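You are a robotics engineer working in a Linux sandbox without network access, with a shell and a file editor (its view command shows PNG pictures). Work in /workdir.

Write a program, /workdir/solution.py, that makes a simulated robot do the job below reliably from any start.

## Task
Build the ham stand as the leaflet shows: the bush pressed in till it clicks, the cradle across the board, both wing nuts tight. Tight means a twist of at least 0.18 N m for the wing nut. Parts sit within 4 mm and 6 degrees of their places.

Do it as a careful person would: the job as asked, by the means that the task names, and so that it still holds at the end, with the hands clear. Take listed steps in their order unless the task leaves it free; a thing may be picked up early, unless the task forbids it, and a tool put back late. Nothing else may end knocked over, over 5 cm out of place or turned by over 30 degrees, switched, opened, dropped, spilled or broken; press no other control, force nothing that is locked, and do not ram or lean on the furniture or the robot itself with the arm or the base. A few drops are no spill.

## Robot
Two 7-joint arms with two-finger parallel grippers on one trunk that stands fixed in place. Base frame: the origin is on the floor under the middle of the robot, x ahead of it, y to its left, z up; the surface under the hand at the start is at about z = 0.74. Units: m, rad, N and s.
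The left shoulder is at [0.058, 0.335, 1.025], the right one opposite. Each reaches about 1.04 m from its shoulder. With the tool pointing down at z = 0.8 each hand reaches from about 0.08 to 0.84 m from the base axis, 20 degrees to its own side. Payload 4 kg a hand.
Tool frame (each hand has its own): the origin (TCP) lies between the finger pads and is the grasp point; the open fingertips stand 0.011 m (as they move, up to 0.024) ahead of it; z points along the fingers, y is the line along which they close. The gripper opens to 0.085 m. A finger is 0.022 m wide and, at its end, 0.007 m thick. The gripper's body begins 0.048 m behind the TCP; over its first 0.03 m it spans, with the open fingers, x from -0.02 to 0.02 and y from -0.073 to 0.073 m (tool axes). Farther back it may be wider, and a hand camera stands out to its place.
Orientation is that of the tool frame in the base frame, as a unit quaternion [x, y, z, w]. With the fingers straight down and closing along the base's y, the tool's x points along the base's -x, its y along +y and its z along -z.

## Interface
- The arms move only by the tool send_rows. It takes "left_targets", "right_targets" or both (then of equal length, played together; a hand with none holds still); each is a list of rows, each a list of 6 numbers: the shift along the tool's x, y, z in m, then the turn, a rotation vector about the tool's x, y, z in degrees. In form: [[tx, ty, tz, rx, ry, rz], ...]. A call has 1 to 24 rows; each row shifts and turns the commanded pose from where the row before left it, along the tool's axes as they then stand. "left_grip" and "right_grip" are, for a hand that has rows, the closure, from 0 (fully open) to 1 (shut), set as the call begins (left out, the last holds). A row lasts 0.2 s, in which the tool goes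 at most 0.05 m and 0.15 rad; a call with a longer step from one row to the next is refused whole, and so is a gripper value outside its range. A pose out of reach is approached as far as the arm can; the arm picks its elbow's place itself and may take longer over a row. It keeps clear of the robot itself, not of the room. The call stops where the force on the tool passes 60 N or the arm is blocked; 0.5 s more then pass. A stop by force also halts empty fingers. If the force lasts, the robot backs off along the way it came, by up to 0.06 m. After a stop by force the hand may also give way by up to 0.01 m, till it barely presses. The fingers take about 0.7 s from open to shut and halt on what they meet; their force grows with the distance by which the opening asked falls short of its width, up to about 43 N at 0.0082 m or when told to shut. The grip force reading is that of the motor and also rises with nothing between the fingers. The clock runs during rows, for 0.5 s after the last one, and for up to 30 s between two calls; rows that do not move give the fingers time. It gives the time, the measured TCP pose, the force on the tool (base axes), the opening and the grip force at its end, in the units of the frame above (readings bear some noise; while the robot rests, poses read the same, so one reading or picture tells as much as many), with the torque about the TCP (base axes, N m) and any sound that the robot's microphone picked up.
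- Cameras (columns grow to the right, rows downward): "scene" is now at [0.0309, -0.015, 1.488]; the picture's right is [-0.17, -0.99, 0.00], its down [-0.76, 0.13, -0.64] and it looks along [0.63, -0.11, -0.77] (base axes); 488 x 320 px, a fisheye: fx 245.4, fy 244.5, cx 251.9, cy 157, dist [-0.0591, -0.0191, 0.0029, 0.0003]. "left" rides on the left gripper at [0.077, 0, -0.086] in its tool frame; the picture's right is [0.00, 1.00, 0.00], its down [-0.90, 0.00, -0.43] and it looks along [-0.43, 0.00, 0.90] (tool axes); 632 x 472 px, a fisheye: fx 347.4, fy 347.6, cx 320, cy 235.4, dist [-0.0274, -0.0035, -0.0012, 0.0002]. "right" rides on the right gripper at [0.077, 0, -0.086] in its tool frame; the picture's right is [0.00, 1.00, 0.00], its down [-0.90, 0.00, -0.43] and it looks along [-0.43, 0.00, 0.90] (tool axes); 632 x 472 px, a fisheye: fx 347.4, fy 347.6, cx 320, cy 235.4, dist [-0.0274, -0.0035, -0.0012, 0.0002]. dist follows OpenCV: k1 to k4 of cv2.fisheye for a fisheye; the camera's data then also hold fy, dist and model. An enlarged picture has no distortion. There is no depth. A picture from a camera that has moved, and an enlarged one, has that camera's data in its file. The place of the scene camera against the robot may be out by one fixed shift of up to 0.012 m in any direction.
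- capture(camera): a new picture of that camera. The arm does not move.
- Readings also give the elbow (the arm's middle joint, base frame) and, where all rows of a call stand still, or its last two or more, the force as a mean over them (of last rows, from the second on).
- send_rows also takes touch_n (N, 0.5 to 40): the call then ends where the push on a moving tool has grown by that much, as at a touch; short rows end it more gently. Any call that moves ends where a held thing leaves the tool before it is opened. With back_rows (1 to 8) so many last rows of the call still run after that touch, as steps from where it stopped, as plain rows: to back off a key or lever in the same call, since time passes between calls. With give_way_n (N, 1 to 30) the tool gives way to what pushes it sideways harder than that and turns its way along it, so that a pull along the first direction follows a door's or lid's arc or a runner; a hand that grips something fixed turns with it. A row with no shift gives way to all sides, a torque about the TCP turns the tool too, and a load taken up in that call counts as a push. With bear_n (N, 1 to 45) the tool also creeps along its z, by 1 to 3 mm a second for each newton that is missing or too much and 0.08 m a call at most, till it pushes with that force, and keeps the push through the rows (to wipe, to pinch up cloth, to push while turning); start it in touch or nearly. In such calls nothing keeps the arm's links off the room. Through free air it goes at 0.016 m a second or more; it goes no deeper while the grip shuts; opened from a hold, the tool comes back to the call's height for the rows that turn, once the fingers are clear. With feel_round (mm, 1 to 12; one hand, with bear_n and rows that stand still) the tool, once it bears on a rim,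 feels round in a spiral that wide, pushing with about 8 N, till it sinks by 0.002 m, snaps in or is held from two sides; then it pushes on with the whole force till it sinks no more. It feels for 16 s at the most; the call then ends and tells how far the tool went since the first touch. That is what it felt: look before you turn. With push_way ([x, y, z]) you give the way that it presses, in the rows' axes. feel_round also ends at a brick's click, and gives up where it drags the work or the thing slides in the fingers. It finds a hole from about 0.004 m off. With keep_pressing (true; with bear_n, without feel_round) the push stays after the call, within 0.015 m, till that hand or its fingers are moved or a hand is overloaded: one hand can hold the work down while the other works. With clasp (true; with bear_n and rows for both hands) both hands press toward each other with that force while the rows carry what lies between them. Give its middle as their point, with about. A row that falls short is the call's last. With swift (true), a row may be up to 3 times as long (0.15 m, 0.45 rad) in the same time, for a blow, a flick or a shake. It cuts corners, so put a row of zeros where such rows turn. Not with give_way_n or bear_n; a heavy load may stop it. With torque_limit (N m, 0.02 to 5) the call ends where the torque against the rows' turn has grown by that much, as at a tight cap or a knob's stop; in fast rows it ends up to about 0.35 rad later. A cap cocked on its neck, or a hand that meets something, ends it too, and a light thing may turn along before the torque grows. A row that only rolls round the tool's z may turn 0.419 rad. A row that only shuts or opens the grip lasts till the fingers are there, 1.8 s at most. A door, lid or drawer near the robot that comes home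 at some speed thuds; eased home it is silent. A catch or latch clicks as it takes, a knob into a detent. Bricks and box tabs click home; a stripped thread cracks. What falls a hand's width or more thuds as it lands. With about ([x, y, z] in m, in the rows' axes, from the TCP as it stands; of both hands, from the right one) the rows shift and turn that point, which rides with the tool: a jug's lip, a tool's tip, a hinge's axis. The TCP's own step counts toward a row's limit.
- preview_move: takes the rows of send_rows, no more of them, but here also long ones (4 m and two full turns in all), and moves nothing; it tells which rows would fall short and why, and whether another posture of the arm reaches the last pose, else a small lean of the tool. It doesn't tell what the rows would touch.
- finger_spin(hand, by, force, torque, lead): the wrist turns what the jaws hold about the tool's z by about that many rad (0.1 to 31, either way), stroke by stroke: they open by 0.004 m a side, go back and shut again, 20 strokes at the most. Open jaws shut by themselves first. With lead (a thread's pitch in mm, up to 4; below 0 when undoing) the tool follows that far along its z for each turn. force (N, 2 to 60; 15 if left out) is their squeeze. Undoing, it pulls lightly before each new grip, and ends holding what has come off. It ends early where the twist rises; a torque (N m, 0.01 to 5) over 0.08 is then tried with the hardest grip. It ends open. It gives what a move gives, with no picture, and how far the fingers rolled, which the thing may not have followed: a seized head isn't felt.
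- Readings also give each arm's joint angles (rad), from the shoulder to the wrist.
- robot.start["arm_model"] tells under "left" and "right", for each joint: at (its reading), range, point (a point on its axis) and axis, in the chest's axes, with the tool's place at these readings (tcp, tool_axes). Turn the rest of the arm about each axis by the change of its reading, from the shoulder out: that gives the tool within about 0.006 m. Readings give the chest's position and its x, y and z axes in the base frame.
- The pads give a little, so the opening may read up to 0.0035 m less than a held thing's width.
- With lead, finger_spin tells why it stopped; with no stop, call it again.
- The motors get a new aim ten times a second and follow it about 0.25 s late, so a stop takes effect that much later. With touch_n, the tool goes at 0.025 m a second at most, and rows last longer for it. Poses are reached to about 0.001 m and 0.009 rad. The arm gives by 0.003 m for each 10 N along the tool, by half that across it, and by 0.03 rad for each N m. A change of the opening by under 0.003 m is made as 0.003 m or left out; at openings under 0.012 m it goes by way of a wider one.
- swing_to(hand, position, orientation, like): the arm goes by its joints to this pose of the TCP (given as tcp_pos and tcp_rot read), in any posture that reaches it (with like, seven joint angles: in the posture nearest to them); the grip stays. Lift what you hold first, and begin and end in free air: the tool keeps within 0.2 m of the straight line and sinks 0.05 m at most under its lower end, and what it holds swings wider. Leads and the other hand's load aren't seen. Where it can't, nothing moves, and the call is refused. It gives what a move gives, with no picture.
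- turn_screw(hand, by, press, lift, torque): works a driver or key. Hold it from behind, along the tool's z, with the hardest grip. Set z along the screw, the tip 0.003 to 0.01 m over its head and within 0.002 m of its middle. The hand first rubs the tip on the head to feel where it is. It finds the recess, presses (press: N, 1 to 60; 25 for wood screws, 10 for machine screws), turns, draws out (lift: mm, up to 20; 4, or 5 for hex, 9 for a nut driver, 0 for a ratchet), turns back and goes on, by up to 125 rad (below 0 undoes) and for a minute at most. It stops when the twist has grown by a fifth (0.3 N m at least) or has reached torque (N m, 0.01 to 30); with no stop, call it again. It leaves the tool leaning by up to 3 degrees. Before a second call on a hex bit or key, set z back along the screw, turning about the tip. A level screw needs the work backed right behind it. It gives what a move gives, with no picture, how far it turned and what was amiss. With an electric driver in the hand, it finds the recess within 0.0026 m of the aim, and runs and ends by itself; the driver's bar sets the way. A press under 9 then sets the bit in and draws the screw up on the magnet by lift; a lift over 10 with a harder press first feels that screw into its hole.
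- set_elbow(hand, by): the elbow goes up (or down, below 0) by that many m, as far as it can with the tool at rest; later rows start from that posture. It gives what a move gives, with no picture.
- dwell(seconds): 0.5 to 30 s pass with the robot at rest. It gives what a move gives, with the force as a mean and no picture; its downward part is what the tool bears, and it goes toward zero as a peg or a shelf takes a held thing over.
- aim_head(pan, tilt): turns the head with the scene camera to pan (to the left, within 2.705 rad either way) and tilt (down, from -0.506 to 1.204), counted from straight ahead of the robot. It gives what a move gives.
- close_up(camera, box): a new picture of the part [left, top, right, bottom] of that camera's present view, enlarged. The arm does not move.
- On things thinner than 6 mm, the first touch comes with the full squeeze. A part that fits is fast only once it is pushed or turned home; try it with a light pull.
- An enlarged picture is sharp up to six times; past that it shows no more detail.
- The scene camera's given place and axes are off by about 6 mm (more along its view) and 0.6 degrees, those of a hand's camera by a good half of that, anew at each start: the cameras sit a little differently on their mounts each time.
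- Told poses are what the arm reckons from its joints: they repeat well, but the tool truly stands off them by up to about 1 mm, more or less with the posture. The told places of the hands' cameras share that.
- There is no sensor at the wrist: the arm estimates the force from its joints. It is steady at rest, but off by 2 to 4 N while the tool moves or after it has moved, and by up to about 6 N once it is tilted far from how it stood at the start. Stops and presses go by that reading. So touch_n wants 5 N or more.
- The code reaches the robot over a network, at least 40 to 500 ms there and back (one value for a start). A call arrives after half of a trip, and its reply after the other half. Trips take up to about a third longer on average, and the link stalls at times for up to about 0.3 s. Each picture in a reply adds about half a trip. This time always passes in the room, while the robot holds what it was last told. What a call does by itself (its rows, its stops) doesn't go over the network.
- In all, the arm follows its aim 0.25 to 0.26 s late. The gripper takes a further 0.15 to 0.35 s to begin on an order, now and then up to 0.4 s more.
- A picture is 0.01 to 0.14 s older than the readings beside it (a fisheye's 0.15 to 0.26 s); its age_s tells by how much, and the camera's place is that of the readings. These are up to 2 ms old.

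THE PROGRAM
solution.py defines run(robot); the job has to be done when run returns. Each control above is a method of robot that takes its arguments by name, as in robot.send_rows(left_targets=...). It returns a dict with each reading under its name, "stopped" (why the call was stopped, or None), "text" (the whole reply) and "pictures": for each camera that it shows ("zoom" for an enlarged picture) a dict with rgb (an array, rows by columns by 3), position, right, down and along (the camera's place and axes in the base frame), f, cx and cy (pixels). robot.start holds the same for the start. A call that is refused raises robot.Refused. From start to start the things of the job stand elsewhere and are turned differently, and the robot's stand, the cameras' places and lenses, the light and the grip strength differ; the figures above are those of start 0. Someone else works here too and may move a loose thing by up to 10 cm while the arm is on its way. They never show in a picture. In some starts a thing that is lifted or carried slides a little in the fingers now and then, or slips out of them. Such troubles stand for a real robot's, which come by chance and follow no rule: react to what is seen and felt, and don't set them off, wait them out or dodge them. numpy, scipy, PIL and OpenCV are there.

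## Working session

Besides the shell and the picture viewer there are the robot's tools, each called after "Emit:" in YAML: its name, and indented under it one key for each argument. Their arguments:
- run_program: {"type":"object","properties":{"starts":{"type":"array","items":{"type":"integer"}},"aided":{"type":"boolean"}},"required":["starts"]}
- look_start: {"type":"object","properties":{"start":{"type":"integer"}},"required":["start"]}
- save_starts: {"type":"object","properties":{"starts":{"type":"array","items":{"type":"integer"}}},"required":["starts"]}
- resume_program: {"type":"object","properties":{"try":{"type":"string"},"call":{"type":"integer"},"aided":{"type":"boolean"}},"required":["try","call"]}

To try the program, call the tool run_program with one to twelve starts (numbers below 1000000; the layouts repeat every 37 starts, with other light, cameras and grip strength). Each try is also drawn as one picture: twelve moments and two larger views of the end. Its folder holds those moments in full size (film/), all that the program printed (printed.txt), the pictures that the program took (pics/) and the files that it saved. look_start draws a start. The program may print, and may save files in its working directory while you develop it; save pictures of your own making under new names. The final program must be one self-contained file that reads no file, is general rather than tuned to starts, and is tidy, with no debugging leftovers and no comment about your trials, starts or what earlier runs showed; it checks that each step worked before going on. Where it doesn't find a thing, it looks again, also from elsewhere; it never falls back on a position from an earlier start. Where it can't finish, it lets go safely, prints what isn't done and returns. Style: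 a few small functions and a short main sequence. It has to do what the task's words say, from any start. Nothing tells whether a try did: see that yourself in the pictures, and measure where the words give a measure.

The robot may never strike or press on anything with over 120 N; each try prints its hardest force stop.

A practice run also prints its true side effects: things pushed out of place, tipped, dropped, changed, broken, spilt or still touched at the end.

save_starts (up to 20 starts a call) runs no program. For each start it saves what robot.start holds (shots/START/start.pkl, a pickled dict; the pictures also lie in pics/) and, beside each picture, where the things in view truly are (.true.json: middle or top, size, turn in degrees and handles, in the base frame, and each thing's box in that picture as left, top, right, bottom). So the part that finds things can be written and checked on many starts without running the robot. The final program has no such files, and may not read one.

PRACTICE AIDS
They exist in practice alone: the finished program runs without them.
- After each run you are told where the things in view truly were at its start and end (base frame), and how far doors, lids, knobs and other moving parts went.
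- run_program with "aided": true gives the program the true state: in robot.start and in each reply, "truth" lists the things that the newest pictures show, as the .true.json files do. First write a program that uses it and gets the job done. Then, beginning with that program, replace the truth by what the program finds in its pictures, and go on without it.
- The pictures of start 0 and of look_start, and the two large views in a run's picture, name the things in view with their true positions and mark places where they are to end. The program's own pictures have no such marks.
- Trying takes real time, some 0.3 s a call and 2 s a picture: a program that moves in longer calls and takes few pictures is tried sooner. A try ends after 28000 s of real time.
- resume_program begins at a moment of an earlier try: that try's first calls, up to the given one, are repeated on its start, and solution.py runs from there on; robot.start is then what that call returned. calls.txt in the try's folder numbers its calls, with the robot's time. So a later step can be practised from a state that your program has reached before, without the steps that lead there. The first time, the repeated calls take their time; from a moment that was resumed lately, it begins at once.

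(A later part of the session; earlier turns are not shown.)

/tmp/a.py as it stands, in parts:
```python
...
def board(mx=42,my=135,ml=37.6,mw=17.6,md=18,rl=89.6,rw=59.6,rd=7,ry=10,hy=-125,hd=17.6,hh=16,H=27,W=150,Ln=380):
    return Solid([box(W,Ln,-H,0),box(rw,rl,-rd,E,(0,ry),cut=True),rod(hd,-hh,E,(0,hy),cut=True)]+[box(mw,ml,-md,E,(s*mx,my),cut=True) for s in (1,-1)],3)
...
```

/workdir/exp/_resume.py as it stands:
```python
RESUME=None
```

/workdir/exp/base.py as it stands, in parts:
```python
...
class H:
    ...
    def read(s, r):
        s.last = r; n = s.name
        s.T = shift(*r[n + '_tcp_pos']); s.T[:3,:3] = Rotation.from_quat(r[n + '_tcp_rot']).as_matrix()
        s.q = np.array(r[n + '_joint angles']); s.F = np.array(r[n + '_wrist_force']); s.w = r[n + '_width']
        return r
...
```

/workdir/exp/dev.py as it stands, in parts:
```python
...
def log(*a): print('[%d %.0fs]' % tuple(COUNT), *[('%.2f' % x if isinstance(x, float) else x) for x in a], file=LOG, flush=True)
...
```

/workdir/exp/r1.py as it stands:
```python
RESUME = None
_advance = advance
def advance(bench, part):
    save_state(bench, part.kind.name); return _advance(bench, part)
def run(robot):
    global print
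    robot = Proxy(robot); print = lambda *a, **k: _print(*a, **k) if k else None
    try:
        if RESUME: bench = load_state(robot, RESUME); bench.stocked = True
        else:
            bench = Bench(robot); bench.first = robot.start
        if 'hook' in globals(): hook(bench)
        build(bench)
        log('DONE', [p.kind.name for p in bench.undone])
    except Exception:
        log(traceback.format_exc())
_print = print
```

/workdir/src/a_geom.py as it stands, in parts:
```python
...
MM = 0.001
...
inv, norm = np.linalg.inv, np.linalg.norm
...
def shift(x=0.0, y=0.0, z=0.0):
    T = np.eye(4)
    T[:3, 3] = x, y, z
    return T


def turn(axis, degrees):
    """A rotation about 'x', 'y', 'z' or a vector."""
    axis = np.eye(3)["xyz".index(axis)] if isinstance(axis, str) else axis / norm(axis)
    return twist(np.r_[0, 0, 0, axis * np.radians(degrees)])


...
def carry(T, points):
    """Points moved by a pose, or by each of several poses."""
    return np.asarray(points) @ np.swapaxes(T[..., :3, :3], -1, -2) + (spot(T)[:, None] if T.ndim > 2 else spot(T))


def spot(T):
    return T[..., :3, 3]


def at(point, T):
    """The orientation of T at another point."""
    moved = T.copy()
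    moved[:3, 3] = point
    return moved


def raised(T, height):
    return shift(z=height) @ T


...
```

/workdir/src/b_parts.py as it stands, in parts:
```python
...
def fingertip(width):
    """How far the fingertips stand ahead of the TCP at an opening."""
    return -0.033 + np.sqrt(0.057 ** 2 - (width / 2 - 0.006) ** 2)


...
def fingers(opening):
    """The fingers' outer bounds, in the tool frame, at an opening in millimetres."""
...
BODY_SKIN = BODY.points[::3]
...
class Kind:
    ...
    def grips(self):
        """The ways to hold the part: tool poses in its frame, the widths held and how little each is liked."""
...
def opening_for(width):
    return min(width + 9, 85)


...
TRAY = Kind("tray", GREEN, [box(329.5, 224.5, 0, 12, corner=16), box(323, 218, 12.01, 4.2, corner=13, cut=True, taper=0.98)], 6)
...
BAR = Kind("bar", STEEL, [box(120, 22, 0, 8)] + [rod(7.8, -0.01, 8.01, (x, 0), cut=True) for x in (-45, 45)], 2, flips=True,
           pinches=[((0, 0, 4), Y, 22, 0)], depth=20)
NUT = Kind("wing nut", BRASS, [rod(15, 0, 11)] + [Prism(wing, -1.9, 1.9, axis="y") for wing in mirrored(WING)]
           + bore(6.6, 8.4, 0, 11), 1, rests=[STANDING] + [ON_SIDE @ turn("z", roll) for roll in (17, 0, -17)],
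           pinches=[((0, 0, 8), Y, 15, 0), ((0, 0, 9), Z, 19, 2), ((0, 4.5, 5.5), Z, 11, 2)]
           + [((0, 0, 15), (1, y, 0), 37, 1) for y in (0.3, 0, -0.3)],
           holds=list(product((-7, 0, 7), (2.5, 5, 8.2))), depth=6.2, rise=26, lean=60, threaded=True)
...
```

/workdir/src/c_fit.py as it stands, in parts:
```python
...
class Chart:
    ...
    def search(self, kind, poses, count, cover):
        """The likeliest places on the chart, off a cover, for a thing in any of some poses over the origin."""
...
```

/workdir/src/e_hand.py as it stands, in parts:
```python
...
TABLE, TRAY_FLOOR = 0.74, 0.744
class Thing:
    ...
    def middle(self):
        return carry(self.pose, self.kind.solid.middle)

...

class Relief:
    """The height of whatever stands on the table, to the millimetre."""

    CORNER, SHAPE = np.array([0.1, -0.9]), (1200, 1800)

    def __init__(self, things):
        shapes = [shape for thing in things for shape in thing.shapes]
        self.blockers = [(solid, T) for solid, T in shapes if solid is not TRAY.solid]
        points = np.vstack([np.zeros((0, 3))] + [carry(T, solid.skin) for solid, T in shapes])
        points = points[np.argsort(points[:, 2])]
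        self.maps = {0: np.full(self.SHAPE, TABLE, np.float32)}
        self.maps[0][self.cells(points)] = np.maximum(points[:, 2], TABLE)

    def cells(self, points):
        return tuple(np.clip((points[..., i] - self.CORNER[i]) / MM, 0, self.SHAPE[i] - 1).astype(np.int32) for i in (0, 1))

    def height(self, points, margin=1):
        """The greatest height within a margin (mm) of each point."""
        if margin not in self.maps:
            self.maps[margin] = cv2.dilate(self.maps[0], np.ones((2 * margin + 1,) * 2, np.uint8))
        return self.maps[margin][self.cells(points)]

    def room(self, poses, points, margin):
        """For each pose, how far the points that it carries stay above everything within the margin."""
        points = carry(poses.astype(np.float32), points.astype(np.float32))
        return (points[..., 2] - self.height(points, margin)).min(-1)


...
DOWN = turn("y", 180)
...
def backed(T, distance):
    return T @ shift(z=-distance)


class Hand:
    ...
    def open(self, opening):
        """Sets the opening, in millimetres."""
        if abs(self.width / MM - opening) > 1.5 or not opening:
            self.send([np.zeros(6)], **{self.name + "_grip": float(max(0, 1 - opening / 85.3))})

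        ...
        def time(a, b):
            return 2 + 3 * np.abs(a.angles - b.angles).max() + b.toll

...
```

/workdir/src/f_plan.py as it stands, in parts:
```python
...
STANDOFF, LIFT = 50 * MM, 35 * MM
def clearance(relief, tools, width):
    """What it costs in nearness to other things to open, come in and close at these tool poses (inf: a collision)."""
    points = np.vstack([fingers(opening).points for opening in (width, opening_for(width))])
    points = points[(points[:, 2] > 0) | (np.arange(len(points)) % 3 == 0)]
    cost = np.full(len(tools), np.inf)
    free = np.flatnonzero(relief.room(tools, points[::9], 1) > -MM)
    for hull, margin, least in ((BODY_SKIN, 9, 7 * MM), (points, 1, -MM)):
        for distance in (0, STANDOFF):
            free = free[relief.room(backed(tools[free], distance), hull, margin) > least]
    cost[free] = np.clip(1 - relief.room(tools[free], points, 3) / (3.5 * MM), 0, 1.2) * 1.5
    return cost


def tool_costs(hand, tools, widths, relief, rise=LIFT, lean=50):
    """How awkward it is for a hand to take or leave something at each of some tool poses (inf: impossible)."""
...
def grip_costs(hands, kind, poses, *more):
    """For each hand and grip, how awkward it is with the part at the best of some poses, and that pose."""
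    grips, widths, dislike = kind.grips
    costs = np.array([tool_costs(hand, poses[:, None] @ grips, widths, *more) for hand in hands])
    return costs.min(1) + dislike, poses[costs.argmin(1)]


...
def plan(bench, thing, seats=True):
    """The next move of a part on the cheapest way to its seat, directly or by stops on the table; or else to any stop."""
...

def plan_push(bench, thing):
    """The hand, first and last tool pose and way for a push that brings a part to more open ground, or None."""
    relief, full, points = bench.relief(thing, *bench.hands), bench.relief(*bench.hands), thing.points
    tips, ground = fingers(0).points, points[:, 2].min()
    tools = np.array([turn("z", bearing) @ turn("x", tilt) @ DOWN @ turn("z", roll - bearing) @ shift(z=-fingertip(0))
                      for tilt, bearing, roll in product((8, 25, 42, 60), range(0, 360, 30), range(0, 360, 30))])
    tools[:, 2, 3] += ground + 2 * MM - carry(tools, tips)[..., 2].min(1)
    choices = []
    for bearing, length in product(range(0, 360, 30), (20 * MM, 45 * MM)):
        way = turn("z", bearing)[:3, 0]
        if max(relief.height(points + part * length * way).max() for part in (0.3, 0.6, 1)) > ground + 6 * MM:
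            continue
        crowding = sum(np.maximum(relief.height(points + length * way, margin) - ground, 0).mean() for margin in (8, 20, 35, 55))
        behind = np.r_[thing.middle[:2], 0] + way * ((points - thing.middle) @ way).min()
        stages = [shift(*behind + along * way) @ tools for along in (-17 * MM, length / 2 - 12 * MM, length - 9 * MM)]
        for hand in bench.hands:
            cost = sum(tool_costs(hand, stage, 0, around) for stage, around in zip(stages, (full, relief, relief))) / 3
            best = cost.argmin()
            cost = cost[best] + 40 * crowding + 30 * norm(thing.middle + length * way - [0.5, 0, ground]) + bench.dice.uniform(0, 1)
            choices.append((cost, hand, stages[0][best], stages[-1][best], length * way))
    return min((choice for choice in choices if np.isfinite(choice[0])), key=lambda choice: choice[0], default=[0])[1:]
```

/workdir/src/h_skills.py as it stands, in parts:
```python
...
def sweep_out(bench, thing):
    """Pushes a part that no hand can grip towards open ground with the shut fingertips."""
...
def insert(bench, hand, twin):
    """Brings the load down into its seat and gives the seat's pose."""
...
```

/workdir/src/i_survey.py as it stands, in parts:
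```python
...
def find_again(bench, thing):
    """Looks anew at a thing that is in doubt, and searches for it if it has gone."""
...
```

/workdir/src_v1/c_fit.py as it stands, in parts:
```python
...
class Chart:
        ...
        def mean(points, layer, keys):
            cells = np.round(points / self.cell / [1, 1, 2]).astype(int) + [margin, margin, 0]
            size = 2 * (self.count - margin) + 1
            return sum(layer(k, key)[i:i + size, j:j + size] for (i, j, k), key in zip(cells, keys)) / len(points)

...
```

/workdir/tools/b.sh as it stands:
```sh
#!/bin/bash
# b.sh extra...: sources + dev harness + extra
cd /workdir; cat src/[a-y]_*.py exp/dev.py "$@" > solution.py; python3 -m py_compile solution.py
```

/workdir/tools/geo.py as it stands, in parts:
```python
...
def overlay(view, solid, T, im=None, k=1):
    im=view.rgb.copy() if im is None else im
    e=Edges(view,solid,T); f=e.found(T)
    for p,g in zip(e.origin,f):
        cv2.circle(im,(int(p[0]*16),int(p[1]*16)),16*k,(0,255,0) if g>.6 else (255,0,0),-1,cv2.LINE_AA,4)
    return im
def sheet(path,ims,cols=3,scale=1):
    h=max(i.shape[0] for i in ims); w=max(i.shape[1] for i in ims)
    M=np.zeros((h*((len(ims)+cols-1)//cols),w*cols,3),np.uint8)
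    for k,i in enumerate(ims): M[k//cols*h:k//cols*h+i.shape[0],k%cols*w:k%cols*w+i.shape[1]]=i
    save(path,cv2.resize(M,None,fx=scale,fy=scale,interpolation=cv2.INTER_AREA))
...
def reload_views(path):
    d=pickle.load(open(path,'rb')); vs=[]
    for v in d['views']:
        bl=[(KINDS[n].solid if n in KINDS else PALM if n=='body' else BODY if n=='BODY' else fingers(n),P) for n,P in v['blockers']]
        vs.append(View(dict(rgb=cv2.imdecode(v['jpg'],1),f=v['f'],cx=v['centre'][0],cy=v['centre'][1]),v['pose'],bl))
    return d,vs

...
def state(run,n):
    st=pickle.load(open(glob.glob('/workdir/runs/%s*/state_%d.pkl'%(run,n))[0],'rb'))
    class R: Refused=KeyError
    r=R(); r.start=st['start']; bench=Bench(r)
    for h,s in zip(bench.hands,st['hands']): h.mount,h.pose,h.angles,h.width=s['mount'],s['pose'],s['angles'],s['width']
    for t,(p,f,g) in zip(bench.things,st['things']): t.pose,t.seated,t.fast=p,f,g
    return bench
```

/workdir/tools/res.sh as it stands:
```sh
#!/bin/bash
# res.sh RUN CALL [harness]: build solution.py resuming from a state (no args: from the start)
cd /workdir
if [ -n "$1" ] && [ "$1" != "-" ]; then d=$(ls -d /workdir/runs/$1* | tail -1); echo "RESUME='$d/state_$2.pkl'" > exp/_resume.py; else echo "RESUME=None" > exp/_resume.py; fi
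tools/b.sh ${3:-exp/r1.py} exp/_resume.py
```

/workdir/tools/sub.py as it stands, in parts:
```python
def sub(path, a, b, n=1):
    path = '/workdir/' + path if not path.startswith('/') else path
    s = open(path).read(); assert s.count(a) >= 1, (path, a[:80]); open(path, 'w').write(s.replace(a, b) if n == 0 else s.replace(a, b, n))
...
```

```bash
cd /workdir && grep -a '^\[60[3-9] ' runs/034_start7/log.txt | cut -c1-250; cat > /tmp/t3.py <<'E'
exec(open('/workdir/tools/geo.py').read())
d, vs = reload_views('/workdir/runs/034_start7/v146.pkl')
d2, vs2 = reload_views('/workdir/runs/034_start7/v142.pkl')
sheet('/workdir/view/a.png', [vs[0].rgb, overlay(vs[0], NUT.solid, d['T'])] + [v.rgb for v in vs2], cols=4, scale=0.6)
E
python3 /tmp/t3.py
```

```text
[603 1106s] swing right [ 0.14  0.69  0.01  1.72 -0.02  0.72  0.02] [ 0.22  0.81 -0.    1.34 -1.87  1.15  2.21]
[603 1106s] REFUSED swing_to it found no way there; nothing moved
[604 1112s] arc [-0.32  1.3  -1.49  1.31 -0.3   0.29  1.6 ] [ 0.3   1.03  0.45 -0.22 -0.14 -0.  ] None
[607 1114s] v146 load wing nut match 0.92 moved [-0.37 -0.61 -0.7 ] [0.31 0.07 0.13] at [ 719.6  153.7 1007.6] (np.float32(0.9219003), np.float32(146.13208)) (np.float32(0.9502069), np.float32(154.05789))
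[607 1114s] vantage left 5.21 [-0.07  0.18  0.14] [ 0.13 -0.35  0.93]
[608 1117s] swing left [ 0.73  0.51  1.75  1.35  2.62 -1.85 -2.26] [-0.42  0.79  0.    1.36  1.93 -1.42 -1.01]
[609 1119s]    SOUND ['heard: thud']
[609 1119s]    STOP swing_to stopped (right hand): the held thing left the tool; the commanded pose is now the measured one
[609 1119s] TROUBLE once: the left arm was held up
[609 1119s] vantage left 5.45 [-0.07  0.18  0.14] [ 0.13 -0.35  0.93]
[609 1119s] swing left [ 0.67  0.53  1.65  1.34  2.58 -1.83 -2.18] [-0.42  0.79  0.    1.36  1.93 -1.42 -1.01]
```

View /workdir/view/a.png

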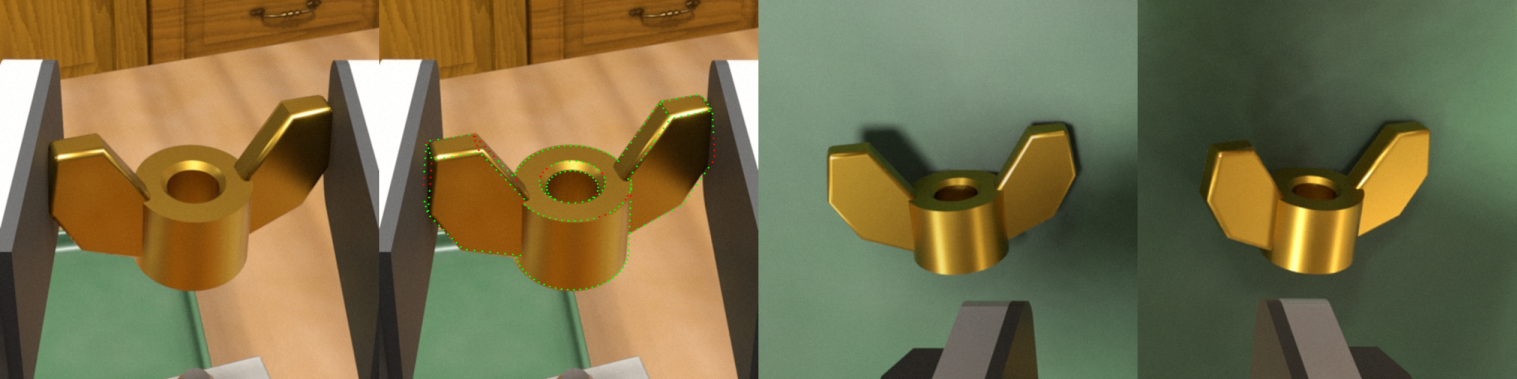

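```bash
cd /workdir && cat > /tmp/e2.py <<'E'
import sys; sys.path.insert(0,'tools')
from sub import sub, between
s = open('src/f_plan.py').read()
s = s[:s.index('def plan_push')] + '''def pushing_tools(ground):
    """Tool poses of many leans that put the shut fingertips just over the ground at the origin."""
    tools = np.array([turn("z", bearing) @ turn("x", tilt) @ DOWN @ turn("z", roll) @ shift(z=-fingertip(0))
                      for tilt, bearing, roll in product((8, 25, 42, 60), range(0, 360, 30), range(0, 360, 30))])
    tools[:, 2, 3] += ground + 2 * MM - carry(tools, fingers(0).points)[..., 2].min(1)
    return tools


def plan_push(bench, thing):
    """The push that brings a part to where it is easiest to grip: the hand, its first and last pose, and the way."""
    relief, full, points = bench.relief(thing, *bench.hands), bench.relief(*bench.hands), thing.points
    ground, choices = points[:, 2].min(), [(np.inf,)]
    tools = pushing_tools(ground)
    for bearing, length in product(range(0, 360, 30), (20 * MM, 45 * MM, 80 * MM)):
        line = turn("z", bearing)[:3, 0]
        if max(relief.height(points + along * line).max() for along in np.linspace(0, length, 8)) > ground + 6 * MM:
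            continue
        moved = shift(*length * line) @ thing.pose
        there = min(grip_costs(bench.hands, thing.kind, moved @ thing.kind.twins, relief)[0].min(), 20)
        there += 40 * sum(np.maximum(relief.height(points + length * line, margin) - ground, 0).mean() for margin in (20, 50))
        there += 30 * norm(spot(moved) - [0.5, 0, ground]) + 30 * length + bench.dice.uniform(0, 1)
        behind = np.r_[thing.middle[:2], 0] + line * ((points - thing.middle) @ line).min()
        stages = [shift(*behind + along * line) @ tools for along in (-17 * MM, length / 2 - 12 * MM, length - 9 * MM)]
        for hand in bench.hands:
            cost = np.mean([tool_costs(hand, stage, 0, around) for stage, around in zip(stages, (full, relief, relief))], 0)
            choices.append((there + cost.min() / 2, hand, stages[0][cost.argmin()], stages[-1][cost.argmin()], length * line))
    return min(choices, key=lambda choice: choice[0])[1:]
'''
open('src/f_plan.py','w').write(s)
sub('src/b_parts.py', "pinches=[((0, 0, 4), Y, 22, 0)], depth=20)", "pinches=[((x, 0, 4), Y, 22, x / 8) for x in (0, 28, 52)], depth=20)")
E
python3 /tmp/e2.py
(timeout 570 python3 tools/spill.py 10 60 0.06 > /tmp/s10.txt 2>&1 &) ; timeout 570 python3 tools/spill.py 9 40 0.06; sleep 100; cat /tmp/s10.txt
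```

```text
bar board [0.625 0.069] at [33. 72.  4.] z [0. 0. 1.] pG
bar board [0.625 0.069] at [10. 72.  4.] z [0. 0. 1.] pG
bar board [ 0.575 -0.031] at [  3. 185.   4.] z [0. 0. 1.] pG
bar board [0.725 0.02 ] at [43. 47.  4.] z [0. 0. 1.] pppp
bar board [0.625 0.069] at [44. 87.  4.] z [0. 0. 1.] pG
bar board [0.725 0.02 ] at [124. 131. -23.] z [0. 0. 1.] pppp
bar {'G': 34, 'pG': 4, 'pppp': 2}
wing nut board [0.675 0.02 ] at [ 96. 164. -17.] z [0. 0. 1.] pppX
wing nut board [0.725 0.02 ] at [ 5. 91.  7.] z [0.3 1.  0. ] pG
wing nut board [0.575 0.069] at [60. 95.  7.] z [ 0.4 -0.9  0. ] pG
wing nut board [ 0.575 -0.031] at [100. 142. -20.] z [0.8 0.6 0. ] ppG
wing nut board [0.725 0.02 ] at [105.  99. -20.] z [ 0.3 -1.   0. ] X
wing nut board [0.575 0.069] at [-43. 208. -20.] z [-0.2 -1.   0. ] pG
wing nut board [ 0.625 -0.031] at [108.  82. -20.] z [0.4 0.9 0. ] pG
wing nut board [0.675 0.02 ] at [111.  78. -20.] z [0.6 0.8 0. ] pX
wing nut board [0.625 0.069] at [69. 92.  7.] z [0.2 1.  0. ] pG
wing nut board [ 0.625 -0.031] at [69. 56.  7.] z [0.5 0.9 0. ] pG
wing nut board [0.675 0.02 ] at [106.  73. -20.] z [ 0.6 -0.8  0. ] ppX
wing nut board [0.625 0.069] at [-25.  80.   7.] z [0.8 0.7 0. ] pG
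wing nut board [ 0.575 -0.031] at [45. 47.  7.] z [ 1.  -0.2  0. ] pG
wing nut board [0.675 0.02 ] at [ 77. 121.   7.] z [ 0.9 -0.5  0. ] pX
wing nut board [ 0.575 -0.031] at [  7. 178.  10.] z [0. 0. 1.] pppp
wing nut board [0.725 0.02 ] at [141. 125. -20.] z [-0.4 -0.9  0. ] pX
wing nut board [ 0.625 -0.031] at [133. 121. -17.] z [0. 0. 1.] pG
wing nut board [0.675 0.02 ] at [121. 132. -20.] z [-1.  0.  0.] pX
wing nut board [0.725 0.02 ] at [72. 77.  7.] z [1.  0.2 0. ] ppX
wing nut board [0.725 0.02 ] at [127. 104. -20.] z [0.7 0.7 0. ] X
wing nut board [0.575 0.069] at [-55. 203. -20.] z [-0.3  1.   0. ] pG
wing nut board [0.675 0.02 ] at [ 95. 151. -17.] z [0. 0. 1.] pX
wing nut board [0.575 0.069] at [ 99.  86. -17.] z [0. 0. 1.] pG
wing nut board [0.675 0.02 ] at [133.  79. -17.] z [0. 0. 1.] pppp
wing nut board [0.625 0.069] at [ 34. 175.  10.] z [0. 0. 1.] pG
wing nut board [0.725 0.02 ] at [148.  65. -20.] z [-0.4 -0.9  0. ] pppX
wing nut board [0.675 0.02 ] at [153. 142. -20.] z [-1.  -0.2  0. ] pppp
wing nut {'ppX': 4, 'G': 36, 'pppG': 2, 'ppG': 4, 'X': 5, 'pppp': 5, 'pX': 4, 'pG': 9, 'pppX': 1}
```

```bash
cd /workdir && cat > /tmp/t4.py <<'E'
exec(open('/workdir/tools/geo.py').read())
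def case(src, dx, loc, rest, yaw):
    bench = state(*src); bench.stocked = True
    for t in bench.things:
        if t.pose is not None: t.pose = shift(dx) @ t.pose
    for p in bench.parts[:10]: p.pose, p.seated = bench.board.pose @ p.seat, True
    part = bench.parts[10]; relief = bench.relief(part, *bench.hands); kind = NUT
    xy = carry(bench.board.pose, np.array(loc) * MM)
    T = shift(*xy[:2]) @ turn('z', yaw) @ kind.rests[rest]; part.pose = raised(T, relief.height(carry(T, kind.solid.skin)).max())
    print('board', spot(bench.board.pose), 'leaflet', spot(bench.leaflet.pose), 'nut', part.middle)
    for i in range(4):
        g = grip_costs(bench.hands, kind, part.pose @ kind.twins, relief)[0]
        m = plan(bench, part); print('  ', part.middle, 'taking', g.min(1), np.isfinite(g).sum(1), bool(m))
        if m: break
        p = plan_push(bench, part)
        if not p: print('   X'); break
        T = shift(*p[3]) @ part.pose; pts = carry(T, kind.solid.skin); part.pose = raised(T, relief.height(pts).max() - pts[:, 2].min())
for yaw in (0, 60, 120): case(('034_start2', 114), 0, (7, 178, 0), 0, yaw)
for yaw in (0, 60, 120): case(('034_start7', 110), 0, (133, 79, 0), 0, yaw)
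for yaw in (0, 90, 180, 270): case(('034_start7', 110), 0, (115, 110, 0), 2, yaw)
E
python3 /tmp/t4.py
```

```text
board [ 0.575 -0.031  0.767] leaflet [0.87  0.006 0.74 ] nut [0.582 0.147 0.777]
   [0.582 0.147 0.777] taking [2.273   inf] [68  0] True
board [ 0.575 -0.031  0.767] leaflet [0.87  0.006 0.74 ] nut [0.582 0.147 0.929]
   [0.582 0.147 0.929] taking [1.595   inf] [144   0] True
board [ 0.575 -0.031  0.767] leaflet [0.87  0.006 0.74 ] nut [0.582 0.147 0.937]
   [0.582 0.147 0.937] taking [0.456   inf] [278   0] True
board [0.675 0.02  0.767] leaflet [ 1.017 -0.005  0.74 ] nut [0.808 0.099 0.75 ]
   [0.808 0.099 0.75 ] taking [  inf 3.123] [0 8] True
board [0.675 0.02  0.767] leaflet [ 1.017 -0.005  0.74 ] nut [0.808 0.099 0.75 ]
   [0.808 0.099 0.75 ] taking [  inf 2.675] [ 0 10] True
board [0.675 0.02  0.767] leaflet [ 1.017 -0.005  0.74 ] nut [0.808 0.099 0.75 ]
   [0.808 0.099 0.75 ] taking [4.555 3.941] [2 2] True
board [0.675 0.02  0.767] leaflet [ 1.017 -0.005  0.74 ] nut [0.79  0.13  0.747]
   [0.79  0.13  0.747] taking [inf inf] [0 0] False
   X
board [0.675 0.02  0.767] leaflet [ 1.017 -0.005  0.74 ] nut [0.79  0.13  0.747]
   [0.79  0.13  0.747] taking [inf inf] [0 0] False
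   X
board [0.675 0.02  0.767] leaflet [ 1.017 -0.005  0.74 ] nut [0.79  0.13  0.747]
   [0.79  0.13  0.747] taking [inf inf] [0 0] False
   X
board [0.675 0.02  0.767] leaflet [ 1.017 -0.005  0.74 ] nut [0.79  0.13  0.747]
   [0.79  0.13  0.747] taking [inf inf] [0 0] False
   X
```

```bash
cd /workdir && tools/res.sh 034_start7 645 && echo ok
```

```text
ok
```

Emit:
resume_program:
  try: "034_start7"
  call: 645
  aided: true

```text
start 7: the program ran to its end; ended at 1585 s after 91 calls; force stops 0; side effects: none; picture: runs/035_start7/film.png
truly, at the start (base frame, m): ham stand board middle [0.675, 0.02, 0.753], turned -90.0 degrees; upright middle [0.627, 0.424, 0.752], turned -98.0 degrees; spacer sleeve middle [0.542, 0.286, 0.759], turned -98.0 degrees; upright middle [0.615, 0.339, 0.752], turned -98.0 degrees; spacer sleeve middle [0.671, 0.269, 0.759], turned -98.0 degrees; brace panel middle [0.59, -0.274, 0.758], turned 153.0 degrees; hoof saddle middle [0.709, -0.25, 0.757], turned -86.0 degrees; clamp bar middle [0.713, -0.318, 0.756], turned -86.0 degrees; hip cradle middle [0.742, -0.375, 0.782], turned -105.0 degrees; drip dish middle [0.622, -0.389, 0.754], turned -173.0 degrees; wing nut middle [0.528, -0.267, 0.751], turned 97.0 degrees; wing nut middle [0.484, -0.35, 0.751], turned 33.0 degrees; swivel bush middle [0.476, -0.302, 0.755], turned -58.0 degrees; green spares tray middle [0.628, -0.321, 0.751], turned -86.0 degrees
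truly, at the end (base frame, m): ham stand board middle [0.675, 0.02, 0.753], turned -90.0 degrees; upright middle [0.717, 0.154, 0.867], turned -90.0 degrees; spacer sleeve middle [0.72, 0.154, 0.948], turned 21.0 degrees; upright middle [0.633, 0.155, 0.867], turned 90.0 degrees; spacer sleeve middle [0.63, 0.154, 0.948], turned -83.0 degrees; brace panel middle [0.676, 0.154, 0.876], turned -90.0 degrees; hoof saddle middle [0.676, 0.155, 0.92], turned -89.0 degrees; clamp bar middle [0.675, 0.155, 0.967], turned -90.0 degrees; hip cradle middle [0.675, -0.105, 0.797], turned -90.0 degrees; drip dish middle [0.676, 0.03, 0.771], turned 90.0 degrees; wing nut middle [0.682, 0.127, 0.774], turned -83.0 degrees; wing nut middle [0.484, -0.35, 0.751], turned 33.0 degrees; swivel bush middle [0.675, -0.105, 0.765], turned -81.0 degrees; green parts tray middle [0.623, 0.36, 0.746], turned -98.0 degrees; green spares tray middle [0.628, -0.321, 0.751], turned -86.0 degrees
```

```bash
cd /workdir && python3 tools/sm.py 035; grep -a -v 'measure\|swing\|worth' runs/035_start7/log.txt | cut -c1-220 | head -40
```

```text
== 035_start7

 646/1218s wing nut <l w15 seat cinf t90>180> !646 TROUBLE no hand gets at the wing nut!
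 661/1281s wing nut <l w15 seat cinf t90>180> !661 TROUBLE no hand gets at the wing nut!
 669/1315s wing nut <l w15 seat cinf t90>180> !669 TROUBLE no hand gets at the wing nut!
 676/1343s wing nut <l w15 seat cinf t90>180> !676 TROUBLE no hand gets at the wing nut!
 683/1371s wing nut <l w15 seat cinf t90>180> !683 TROUBLE no hand gets at the wing nut!
 690/1396s wing nut <l w15 seat cinf t90>180> !690 TROUBLE no hand gets at the wing nut!
 697/1423s wing nut <l w15 seat cinf t90>180> !697 TROUBLE no hand gets at the wing nut!
 704/1450s wing nut <l w15 seat cinf t90>180> !704 TROUBLE no hand gets at the wing nut!
 711/1476s wing nut <l w15 seat cinf t90>180> !711 TROUBLE no hand gets at the wing nut!
 719/1506s wing nut <l w15 seat cinf t90>180> !719 TROUBLE no hand gets at the wing nut!
 726/1533s wing nut <l w15 seat cinf t90>180> !726 TROUBLE no hand gets at the wing nut!
 734/1563s wing nut <l w15 seat cinf t90>180> !734 TROUBLE no hand gets at the wing nut! !736 DONE ['wing nut', 'wing nut']! | last 736 1585  ['455', '404'] cpu 234
[646 1218s] STATE wing nut ['226', '128'] cpu 2
[646 1218s] plan wing nut left 15 0 True inf 90.00 180.00
[646 1218s] TROUBLE no hand gets at the wing nut
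[646 1218s] vantage right 7.56 [-0.08 -0.21  0.09] [-0.2  -0.55 -0.81]
[653 1237s] vantage right 5.59 [-0.02 -0.06  0.29] [0.31 0.85 0.42]
[658 1272s] cand wing nut 0.85347 0.77845865 [683.47 120.48 794.57]
[661 1281s] ground 0.8731356 -0.45 -203.03 False
[661 1281s] STATE wing nut ['417', '414'] cpu 54
[661 1281s] plan wing nut left 15 0 True inf 90.00 180.00
[661 1281s] TROUBLE no hand gets at the wing nut
[661 1281s] vantage right 7.78 [-0.13 -0.15  0.14] [-0.48 -0.57 -0.67]
[669 1315s] STATE wing nut ['455', '429'] cpu 73
[669 1315s] plan wing nut left 15 0 True inf 90.00 180.00
[669 1315s] TROUBLE no hand gets at the wing nut
[669 1315s] vantage right 7.84 [-0.08 -0.21  0.09] [-0.2  -0.55 -0.81]
[676 1343s] STATE wing nut ['455', '433'] cpu 91
[676 1343s] plan wing nut left 15 0 True inf 90.00 180.00
[676 1343s] TROUBLE no hand gets at the wing nut
[676 1343s] vantage right 8.81 [-0.13 -0.16  0.21] [-0.55 -0.65 -0.53]
[683 1371s] STATE wing nut ['455', '388'] cpu 108
[683 1371s] plan wing nut left 15 0 True inf 90.00 180.00
[683 1371s] TROUBLE no hand gets at the wing nut
[683 1371s] vantage right 8.11 [-0.13 -0.15  0.14] [-0.48 -0.57 -0.67]
[690 1396s] STATE wing nut ['455', '399'] cpu 127
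[690 1396s] plan wing nut left 15 0 True inf 90.00 180.00
[690 1396s] TROUBLE no hand gets at the wing nut
[690 1396s] vantage right 7.95 [-0.08 -0.21  0.09] [-0.2  -0.55 -0.81]
[697 1423s] STATE wing nut ['455', '433'] cpu 145
[697 1423s] plan wing nut left 15 0 True inf 90.00 180.00
[697 1423s] TROUBLE no hand gets at the wing nut
[697 1423s] vantage right 8.14 [-0.14 -0.17  0.09] [-0.38 -0.45 -0.81]
[704 1450s] STATE wing nut ['455', '417'] cpu 163
[704 1450s] plan wing nut left 15 0 True inf 90.00 180.00
[704 1450s] TROUBLE no hand gets at the wing nut
[704 1450s] vantage right 7.36 [-0.13 -0.15  0.14] [-0.48 -0.57 -0.67]
[711 1476s] STATE wing nut ['455', '392'] cpu 184
[711 1476s] plan wing nut left 15 0 True inf 90.00 180.00
[711 1476s] TROUBLE no hand gets at the wing nut
[711 1476s] vantage right 8.16 [-0.18 -0.1   0.21] [-0.73 -0.42 -0.53]
[719 1506s] STATE wing nut ['455', '427'] cpu 201
```

```bash
cd /workdir && cat > /tmp/e3.py <<'E'
import sys; sys.path.insert(0,'tools')
from sub import sub, between
s = open('src/e_hand.py').read()
a = s.index('class Relief:'); b = s.index('    def room(self, poses')
s = s[:a] + '''class Relief:
    """The height of whatever stands on the table, to the millimetre; a low layer leaves out what only hangs over it."""

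    CORNER, SHAPE, LOW = np.array([0.1, -0.9]), (1200, 1800, 2), TABLE + 0.097

    def __init__(self, things):
        shapes = [shape for thing in things for shape in thing.shapes]
        self.blockers = [(solid, T) for solid, T in shapes if solid is not TRAY.solid]
        self.maps = {0: np.full(self.SHAPE, TABLE, np.float32)}
        for points in (carry(T, solid.skin) for solid, T in shapes):
            for layer in (1, 0)[:1 + (points[:, 2].min() < self.LOW + 3 * MM)]:
                np.maximum.at(self.maps[0][..., layer], self.cells(points), points[:, 2].astype(np.float32))

    def cells(self, points):
        return tuple(np.clip((points[..., i] - self.CORNER[i]) / MM, 0, self.SHAPE[i] - 1).astype(np.int32) for i in (0, 1))

    def height(self, points, margin=1):
        """The greatest height within a margin (mm) of each point."""
        if margin not in self.maps:
            self.maps[margin] = cv2.dilate(self.maps[0], np.ones((2 * margin + 1,) * 2, np.uint8))
        return self.maps[margin][(*self.cells(points), (points[..., 2] > self.LOW).astype(np.int32))]

''' + s[b:]
open('src/e_hand.py','w').write(s)
sub('src/f_plan.py', '''        for distance in (0, STANDOFF):
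            free = free[relief.room(backed(tools[free], distance), hull, margin) > least]''', '''        for stage in (tools, backed(tools, STANDOFF), raised(tools, LIFT)):
            free = free[relief.room(stage[free], hull, margin) > least]''')
E
python3 /tmp/e3.py; cat > /tmp/t5.py <<'E'
exec(open('/workdir/tools/geo.py').read())
bench = state('035_start7', 669); nut = bench.parts[-2]; print(nut.pose, nut.middle)
bench.relief()
t=time.time(); r = bench.relief(); print('relief', time.time()-t); t=time.time(); r.height(nut.points, 20); print(time.time()-t)
for i in range(4):
    t=time.time(); m = plan(bench, nut); print('move', bool(m), time.time()-t, m and NUT.grips[1][m.grip])
    if m: break
    t=time.time(); p = plan_push(bench, nut); print(time.time()-t)
    if not p: print('no push'); break
    print(p[0].name, spot(p[1]), p[1][:3,2], p[3]); nut.pose = shift(*p[3]) @ nut.pose
E
python3 /tmp/t5.py; grep -a 'measure' runs/035_start7/log.txt | sed -n 7,26p | cut -c1-150
```

```text
[[ 0.117 -0.036 -0.992  0.692]
 [-0.949  0.29  -0.123  0.129]
 [ 0.292  0.956  0.     0.776]
 [ 0.     0.     0.     1.   ]] [0.682 0.128 0.776]
relief 0.025836706161499023
0.026801586151123047
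move False 6.272320508956909 None
0.6440887451171875
right [0.699 0.083 0.796] [ 0.     0.669 -0.743] [-0.01   0.017  0.   ]
move False 4.542747974395752 None
0.6197407245635986
right [0.654 0.092 0.792] [ 0.     0.866 -0.5  ] [0.01  0.017 0.   ]
move False 4.0779709815979 None
0.6896452903747559
left [0.682 0.218 0.792] [-0.    -0.866 -0.5  ] [-0.   -0.02  0.  ]
move False 4.005764007568359 None
0.6348435878753662
right [0.682 0.091 0.796] [ 0.     0.669 -0.743] [0.   0.02 0.  ]
[658 1272s] v007 measure wing nut match 0.77 moved [0.12 1.36 2.51] [ 0.49 -0.34  2.52] at [692.3 128.6 773.5]
[658 1272s] v008 measure wing nut match 0.95 moved [0.22 1.   3.36] [-0.    0.    2.84] at [692.4 128.3 774.4]
[658 1272s] v009 measure wing nut match 0.85 moved [ 1.05 -5.62 23.57] [-37.16  -2.68   1.21] at [693.2 121.4 794.5]
[658 1272s] v010 measure wing nut match 0.40 moved [-2.38  1.53  2.5 ] [-0.    0.    2.44] at [670.3 126.5 773.5]
[658 1272s] v011 measure wing nut match 0.41 moved [-2.15 -0.76  3.29] [-0.   0.   2.1] at [670.5 124.3 774.3]
[658 1272s] v012 measure wing nut match 0.37 moved [-1.77 -4.    2.3 ] [-0.    0.    2.54] at [670.9 121.  773.3]
[661 1281s] v013 measure wing nut match 0.87 moved [ -0.93   6.61 -20.64] [0.   0.   1.69] at [692.3 128.3 773.9]
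[661 1281s] v014 measure wing nut match 0.67 moved [ -1.05   7.05 -21.41] [-0.    0.    0.91] at [692.2 128.6 773.2]
[661 1281s] v015 measure wing nut match 0.63 moved [ -1.     6.95 -21.25] [-0.    0.    0.97] at [692.2 128.5 773.3]
[661 1281s] v016 measure wing nut match 0.35 moved [ -3.32   4.82 -20.78] [-0.    0.    0.55] at [670.4 124.3 773.8]
[661 1281s] v017 measure wing nut match 0.33 moved [ -3.54   7.11 -21.52] [-0.    0.   -0.07] at [670.2 126.7 773.1]
[661 1281s] v018 measure wing nut match 0.34 moved [-2.36  1.11 -4.71] [-0.    0.   -0.31] at [671.3 120.7 789.9]
[669 1315s] v019 measure wing nut match 0.88 moved [-0.44  0.46  2.29] [ 0.  -0.   0.1] at [691.8 128.8 776.2]
[669 1315s] v020 measure wing nut match 0.87 moved [-0.42  0.48  2.32] [-16.46  -2.96   0.11] at [691.8 128.8 776.4]
[669 1315s] v021 measure wing nut match 0.56 moved [-0.52  0.37  2.49] [-0.   -0.   -1.13] at [691.8 128.5 776.4]
[669 1315s] v022 measure wing nut match 0.55 moved [7.94 1.1  2.58] [-0.    0.   -1.42] at [680.7 127.3 776.5]
[669 1315s] v023 measure wing nut match 0.55 moved [7.96 1.39 2.5 ] [-0.   -0.    0.19] at [680.8 127.3 776.4]
[669 1315s] v024 measure wing nut match 0.53 moved [7.98 1.15 2.58] [ 0.   -0.   -1.38] at [680.8 127.3 776.5]
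[676 1343s] v025 measure wing nut match 0.77 moved [-0.07 -0.09 -0.46] [ 0.   -0.   -0.12] at [691.8 128.6 775.8]
[676 1343s] v026 measure wing nut match 0.75 moved [ 0.01 -0.02 -0.46] [-15.36  -3.69  -0.35] at [691.8 128.7 776.1]
```

```bash
cd /workdir && cat > /tmp/t1.py <<'E'
exec(open('/workdir/tools/geo.py').read())
bench = state('035_start7', 669)
nut = bench.parts[-2]; kind = NUT
relief = bench.relief(nut, *bench.hands)
grips, widths, dislike = kind.grips
tools = (nut.pose @ kind.twins)[:, None] @ grips
tilt = np.degrees(np.arccos(np.clip(-tools[..., 2, 2], -1, 1)))
for w in (11, 19, 37):
    sel = (tilt < 85) & (widths == w) & (tools[..., 1, 2] > 0.2)
    T = tools[sel]
    c = clearance(relief, T, w)
    points = np.vstack([fingers(o).points for o in (w, opening_for(w))])
    print(w, sel.sum())
    if w < 30:
      for t, tl in zip(T, tilt[sel]):
        print('  ', t[:3,2].round(2), t[:3,0].round(2), (spot(t)*1000).round(), 'fing %.1f' % (relief.room(t[None], points, 1)[0]*1000), 'body %.1f' % (relief.room(t[None], BODY_SKIN, 9)[0]*1000))
E
python3 /tmp/t1.py
```

```text
11 16
   [-0.1   0.84 -0.53] [ 0.07 -0.53 -0.85] [688. 115. 798.] fing -123.6 body -12.8
   [-0.1   0.84 -0.53] [ 0.07 -0.53 -0.85] [688. 117. 797.] fing -129.3 body -14.1
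   [-0.1   0.84 -0.53] [-0.07  0.53  0.85] [688. 115. 798.] fing -123.6 body 22.9
   [-0.1   0.84 -0.53] [-0.07  0.53  0.85] [688. 117. 797.] fing -129.3 body 21.6
   [-0.08  0.68 -0.73] [ 0.09 -0.73 -0.68] [687. 120. 801.] fing -124.8 body 26.3
   [-0.08  0.68 -0.73] [ 0.09 -0.73 -0.68] [687. 122. 799.] fing -127.6 body 24.5
   [-0.08  0.68 -0.73] [-0.09  0.73  0.68] [687. 120. 801.] fing -124.8 body -20.2
   [-0.08  0.68 -0.73] [-0.09  0.73  0.68] [687. 122. 799.] fing -127.6 body -22.0
   [-0.06  0.47 -0.88] [ 0.11 -0.88 -0.47] [687. 126. 803.] fing -123.7 body -76.0
   [-0.06  0.47 -0.88] [ 0.11 -0.88 -0.47] [687. 127. 801.] fing -125.9 body -78.3
   [-0.06  0.47 -0.88] [-0.11  0.88  0.47] [687. 126. 803.] fing -123.7 body -80.6
   [-0.06  0.47 -0.88] [-0.11  0.88  0.47] [687. 127. 801.] fing -125.9 body -82.8
   [-0.03  0.22 -0.97] [ 0.12 -0.97 -0.22] [686. 131. 803.] fing -135.4 body -119.0
   [-0.03  0.22 -0.97] [ 0.12 -0.97 -0.22] [686. 132. 801.] fing -134.1 body -121.5
   [-0.03  0.22 -0.97] [-0.12  0.97  0.22] [686. 131. 803.] fing -135.4 body -119.1
   [-0.03  0.22 -0.97] [-0.12  0.97  0.22] [686. 132. 801.] fing -134.1 body -121.5
19 12
   [-0.08  0.68 -0.73] [ 0.09 -0.73 -0.68] [684. 118. 797.] fing -126.4 body 16.8
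   [-0.08  0.68 -0.73] [ 0.09 -0.73 -0.68] [684. 120. 795.] fing -130.7 body 15.0
   [-0.08  0.68 -0.73] [ 0.09 -0.73 -0.68] [684. 122. 792.] fing -134.0 body 12.6
   [-0.08  0.68 -0.73] [-0.09  0.73  0.68] [684. 118. 797.] fing -126.4 body -24.6
   [-0.08  0.68 -0.73] [-0.09  0.73  0.68] [684. 120. 795.] fing -130.7 body -26.4
   [-0.08  0.68 -0.73] [-0.09  0.73  0.68] [684. 122. 792.] fing -134.0 body -28.7
   [-0.08  0.68 -0.73] [ 0.09 -0.73 -0.68] [684. 118. 797.] fing -126.4 body 16.8
   [-0.08  0.68 -0.73] [ 0.09 -0.73 -0.68] [684. 120. 795.] fing -130.7 body 15.0
   [-0.08  0.68 -0.73] [ 0.09 -0.73 -0.68] [684. 122. 792.] fing -134.0 body 12.6
   [-0.08  0.68 -0.73] [-0.09  0.73  0.68] [684. 118. 797.] fing -126.4 body -24.6
   [-0.08  0.68 -0.73] [-0.09  0.73  0.68] [684. 120. 795.] fing -130.7 body -26.4
   [-0.08  0.68 -0.73] [-0.09  0.73  0.68] [684. 122. 792.] fing -134.0 body -28.7
37 0
```

```bash
cd /workdir && cat > /tmp/t1.py <<'E'
exec(open('/workdir/tools/geo.py').read())
import re, collections
g, w, d = NUT.grips
C = collections.Counter()
for f in glob.glob('/workdir/runs/03[34]*/log.txt'):
    for l in open(f):
        m = re.search(r'plan wing nut \w+ (\d+) (\d+) (\w+)', l)
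        if m and m[2] != '0': C[int(m[2])] += 1
for i, n in C.items():
    P = carry(inv(g[i]), np.array([0, 0, 11.8]) * MM) / MM
    print(i, n, w[i], 'contact side %.1f bite %.1f' % (P[0], fingertip(w[i] * MM) / MM - P[2]), 'nut z in tool', inv(g[i])[:3, 2].round(2), 'dislike %.2f' % d[i])
E
python3 /tmp/t1.py; grep -a -h 'load wing nut' runs/03[234]*/log.txt | sed 's/ at .*//' | awk '{$1="";$2="";print}' | cut -c1-100 | head -60
```

```text
906 4 37 contact side 3.2 bite 5.0 nut z in tool [-1. -0.  0.] dislike 1.60
640 1 37 contact side -5.4 bite 5.4 nut z in tool [-0.5   0.   -0.87] dislike 1.95
929 1 37 contact side 3.9 bite 1.7 nut z in tool [ 0.97  0.   -0.26] dislike 2.78
523 1 11 contact side -10.2 bite 1.8 nut z in tool [-0. -1.  0.] dislike 3.18
1131 1 37 contact side 3.2 bite 5.0 nut z in tool [-1. -0. -0.] dislike 1.60
738 1 37 contact side 3.2 bite 8.2 nut z in tool [-1. -0. -0.] dislike 1.37
1335 1 37 contact side 1.6 bite 5.4 nut z in tool [-0.5   0.   -0.87] dislike 1.37
606 1 37 contact side -3.2 bite 8.2 nut z in tool [1. 0. 0.] dislike 1.37
1302 2 37 contact side -3.2 bite 8.2 nut z in tool [1. 0. 0.] dislike 1.37
966 1 37 contact side 4.7 bite 2.7 nut z in tool [ 0.71  0.   -0.71] dislike 2.18
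616 1 37 contact side 2.8 bite 3.4 nut z in tool [-0.87 -0.   -0.5 ] dislike 1.60
528 1 11 contact side 8.2 bite -1.8 nut z in tool [0. 1. 0.] dislike 3.78
1122 2 37 contact side -3.2 bite 5.0 nut z in tool [ 1.  0. -0.] dislike 1.60
603 2 37 contact side 3.2 bite 8.2 nut z in tool [-1.  0.  0.] dislike 1.37
924 1 37 contact side 3.1 bite 4.2 nut z in tool [-0.97 -0.   -0.26] dislike 1.60
1431 2 37 contact side -3.2 bite 8.2 nut z in tool [ 1. -0. -0.] dislike 1.37
492 1 11 contact side 0.0 bite -2.0 nut z in tool [ 0. -1.  0.] dislike 3.20
735 1 37 contact side -3.2 bite 8.2 nut z in tool [ 1.  0. -0.] dislike 1.37
  v147 load wing nut match 0.95 moved [-0.23 -0.46 -0.58] [-0.58 0.6 -0.1 ]
  v148 load wing nut match 0.95 moved [-0.33 0.95 0.59] [ 0.27 0.07 -0.01]
  v174 load wing nut match 0.97 moved [-0.06 0.13 0.11] [-0.03 0.01 0.05]
  v175 load wing nut match 0.94 moved [-0.03 3.29 0.26] [ 0.16 -0.34 -0.04]
  v198 load wing nut match 0.88 moved [-0.06 -0.24 -0.82] [-0.86 0.31 -0.19]
  v199 load wing nut match 0.95 moved [-1.83 1.43 2.38] [-0.13 0.79 0.27]
  v156 load wing nut match 0.94 moved [-0.13 0.07 -0.79] [-0.46 0.63 -0.1 ]
  v157 load wing nut match 0.93 moved [0.95 1.17 2.25] [ 0.64 0.12 -0.05]
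  v188 load wing nut match 0.95 moved [ 0.2 0.08 -0.24] [-0.52 -0.17 -0.12]
  v189 load wing nut match 0.90 moved [1.04 0.64 2.65] [ 0.24 -0.27 0.13]
  v226 load wing nut match 0.97 moved [-0.05 -0.14 0.32] [-0.04 0.07 -0.12]
  v227 load wing nut match 0.77 moved [ 0.15 -1.16 -1.43] [-0.18 1.03 -0.02]
  v258 load wing nut match 0.96 moved [-0.02 0.46 -4.26] [ 0.63 -0.95 0.2 ]
  v271 load wing nut match 0.93 moved [-0.3 0.26 -0.03] [0.53 0.12 0.01]
  v272 load wing nut match 0.93 moved [ 2.51 -1.21 -0.18] [-0.54 -0.22 0.1 ]
  v221 load wing nut match 0.97 moved [-0.13 -0.35 0.13] [-0.36 0.24 -0. ]
  v222 load wing nut match 0.92 moved [0.51 1.05 2.43] [ 0.56 -0.5 -0.24]
  v266 load wing nut match 0.93 moved [-0.27 0.01 0.34] [-0.11 -1.12 -2.36]
  v279 load wing nut match 0.94 moved [ 0.12 -0.2 0.14] [-0.27 -0.21 -0.08]
  v280 load wing nut match 0.95 moved [0.99 1.03 0.06] [ 0.59 0.21 -0.08]
  v152 load wing nut match 0.91 moved [ 0.66 0.1 -0.16] [ 0.04 0.64 -0.05]
  v165 load wing nut match 0.96 moved [-0.2 0.18 -0.7 ] [-0.36 0.05 0.06]
  v166 load wing nut match 0.93 moved [0.51 2.75 1.02] [ 0.69 0.08 -0.04]
  v191 load wing nut match 0.96 moved [ 0.28 -0.01 -1.07] [-0.09 -3.12 -0.62]
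  v192 load wing nut match 0.96 moved [1.08 2.35 0.76] [1.15 0.89 0.45]
  v132 load wing nut match 0.91 moved [-0.09 0.39 0.48] [ 0.09 -0.14 0.16]
  v133 load wing nut match 0.94 moved [-0.92 -0.13 -1.35] [ 0.22 -0.31 -0.08]
  v164 load wing nut match 0.96 moved [ 0.03 0.34 -0.52] [-0.28 -0.2 -0.01]
  v165 load wing nut match 0.94 moved [-0.69 0.19 -0.2 ] [0.42 0.46 0.34]
  v146 load wing nut match 0.92 moved [-0.37 -0.61 -0.7 ] [0.31 0.07 0.13]
  v147 load wing nut match 0.47 moved [-4.68 -6.59 3.23] [23.65 -2.16 3.25]
```

```bash
cd /workdir && python3 - <<'E'
import sys; sys.path.insert(0,'tools')
from sub import sub
sub('src/b_parts.py', '[((0, 0, 15), (1, y, 0), 37, 1) for y in (0.3, 0, -0.3)]', '[((0, 0, 12), (1, y, 0), 37, 1) for y in (0.3, 0, -0.3)]')
E
cat > exp/h1.py <<'E'
def hook(bench):
    nut = bench.parts[-1]; log('before', nut.middle / MM)
    sweep_out(bench, nut); log('expected', nut.middle / MM); find_again(bench, nut); log('after', nut.middle / MM)
E
cat exp/r1.py exp/h1.py > exp/rh.py; tools/res.sh 034_start7 645 exp/rh.py; timeout 400 python3 tools/mock.py 3 9 13 | tail
```

```text
start 3 [0.675 0.02  0.767]
  total 888 s, cpu 47
start 9 [0.625 0.02  0.767]
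  total 878 s, cpu 35
start 13 [0.625 0.07  0.767]
  total 1038 s, cpu 39
```

Emit:
resume_program:
  try: "034_start7"
  call: 645
  aided: true

```text
start 7: the program ran to its end; ended at 1696 s after 135 calls; force stops 0; side effects: none; picture: runs/036_start7/film.png
truly, at the start (base frame, m): ham stand board middle [0.675, 0.02, 0.753], turned -90.0 degrees; upright middle [0.627, 0.424, 0.752], turned -98.0 degrees; spacer sleeve middle [0.542, 0.286, 0.759], turned -98.0 degrees; upright middle [0.615, 0.339, 0.752], turned -98.0 degrees; spacer sleeve middle [0.671, 0.269, 0.759], turned -98.0 degrees; brace panel middle [0.59, -0.274, 0.758], turned 153.0 degrees; hoof saddle middle [0.709, -0.25, 0.757], turned -86.0 degrees; clamp bar middle [0.713, -0.318, 0.756], turned -86.0 degrees; hip cradle middle [0.742, -0.375, 0.782], turned -105.0 degrees; drip dish middle [0.622, -0.389, 0.754], turned -173.0 degrees; wing nut middle [0.528, -0.267, 0.751], turned 97.0 degrees; wing nut middle [0.484, -0.35, 0.751], turned 33.0 degrees; swivel bush middle [0.476, -0.302, 0.755], turned -58.0 degrees; green spares tray middle [0.628, -0.321, 0.751], turned -86.0 degrees
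truly, at the end (base frame, m): ham stand board middle [0.675, 0.02, 0.753], turned -90.0 degrees; upright middle [0.717, 0.154, 0.867], turned -90.0 degrees; upright middle [0.633, 0.155, 0.867], turned 90.0 degrees; hoof saddle middle [0.676, 0.155, 0.92], turned -89.0 degrees; clamp bar middle [0.675, 0.155, 0.967], turned -90.0 degrees; hip cradle middle [0.675, -0.105, 0.797], turned -90.0 degrees; drip dish middle [0.676, 0.03, 0.771], turned 90.0 degrees; wing nut middle [0.679, 0.15, 0.774], turned -128.0 degrees; wing nut middle [0.484, -0.35, 0.751], turned 33.0 degrees; swivel bush middle [0.675, -0.105, 0.765], turned -81.0 degrees; green parts tray middle [0.623, 0.36, 0.746], turned -98.0 degrees; green spares tray middle [0.628, -0.321, 0.751], turned -86.0 degrees
```

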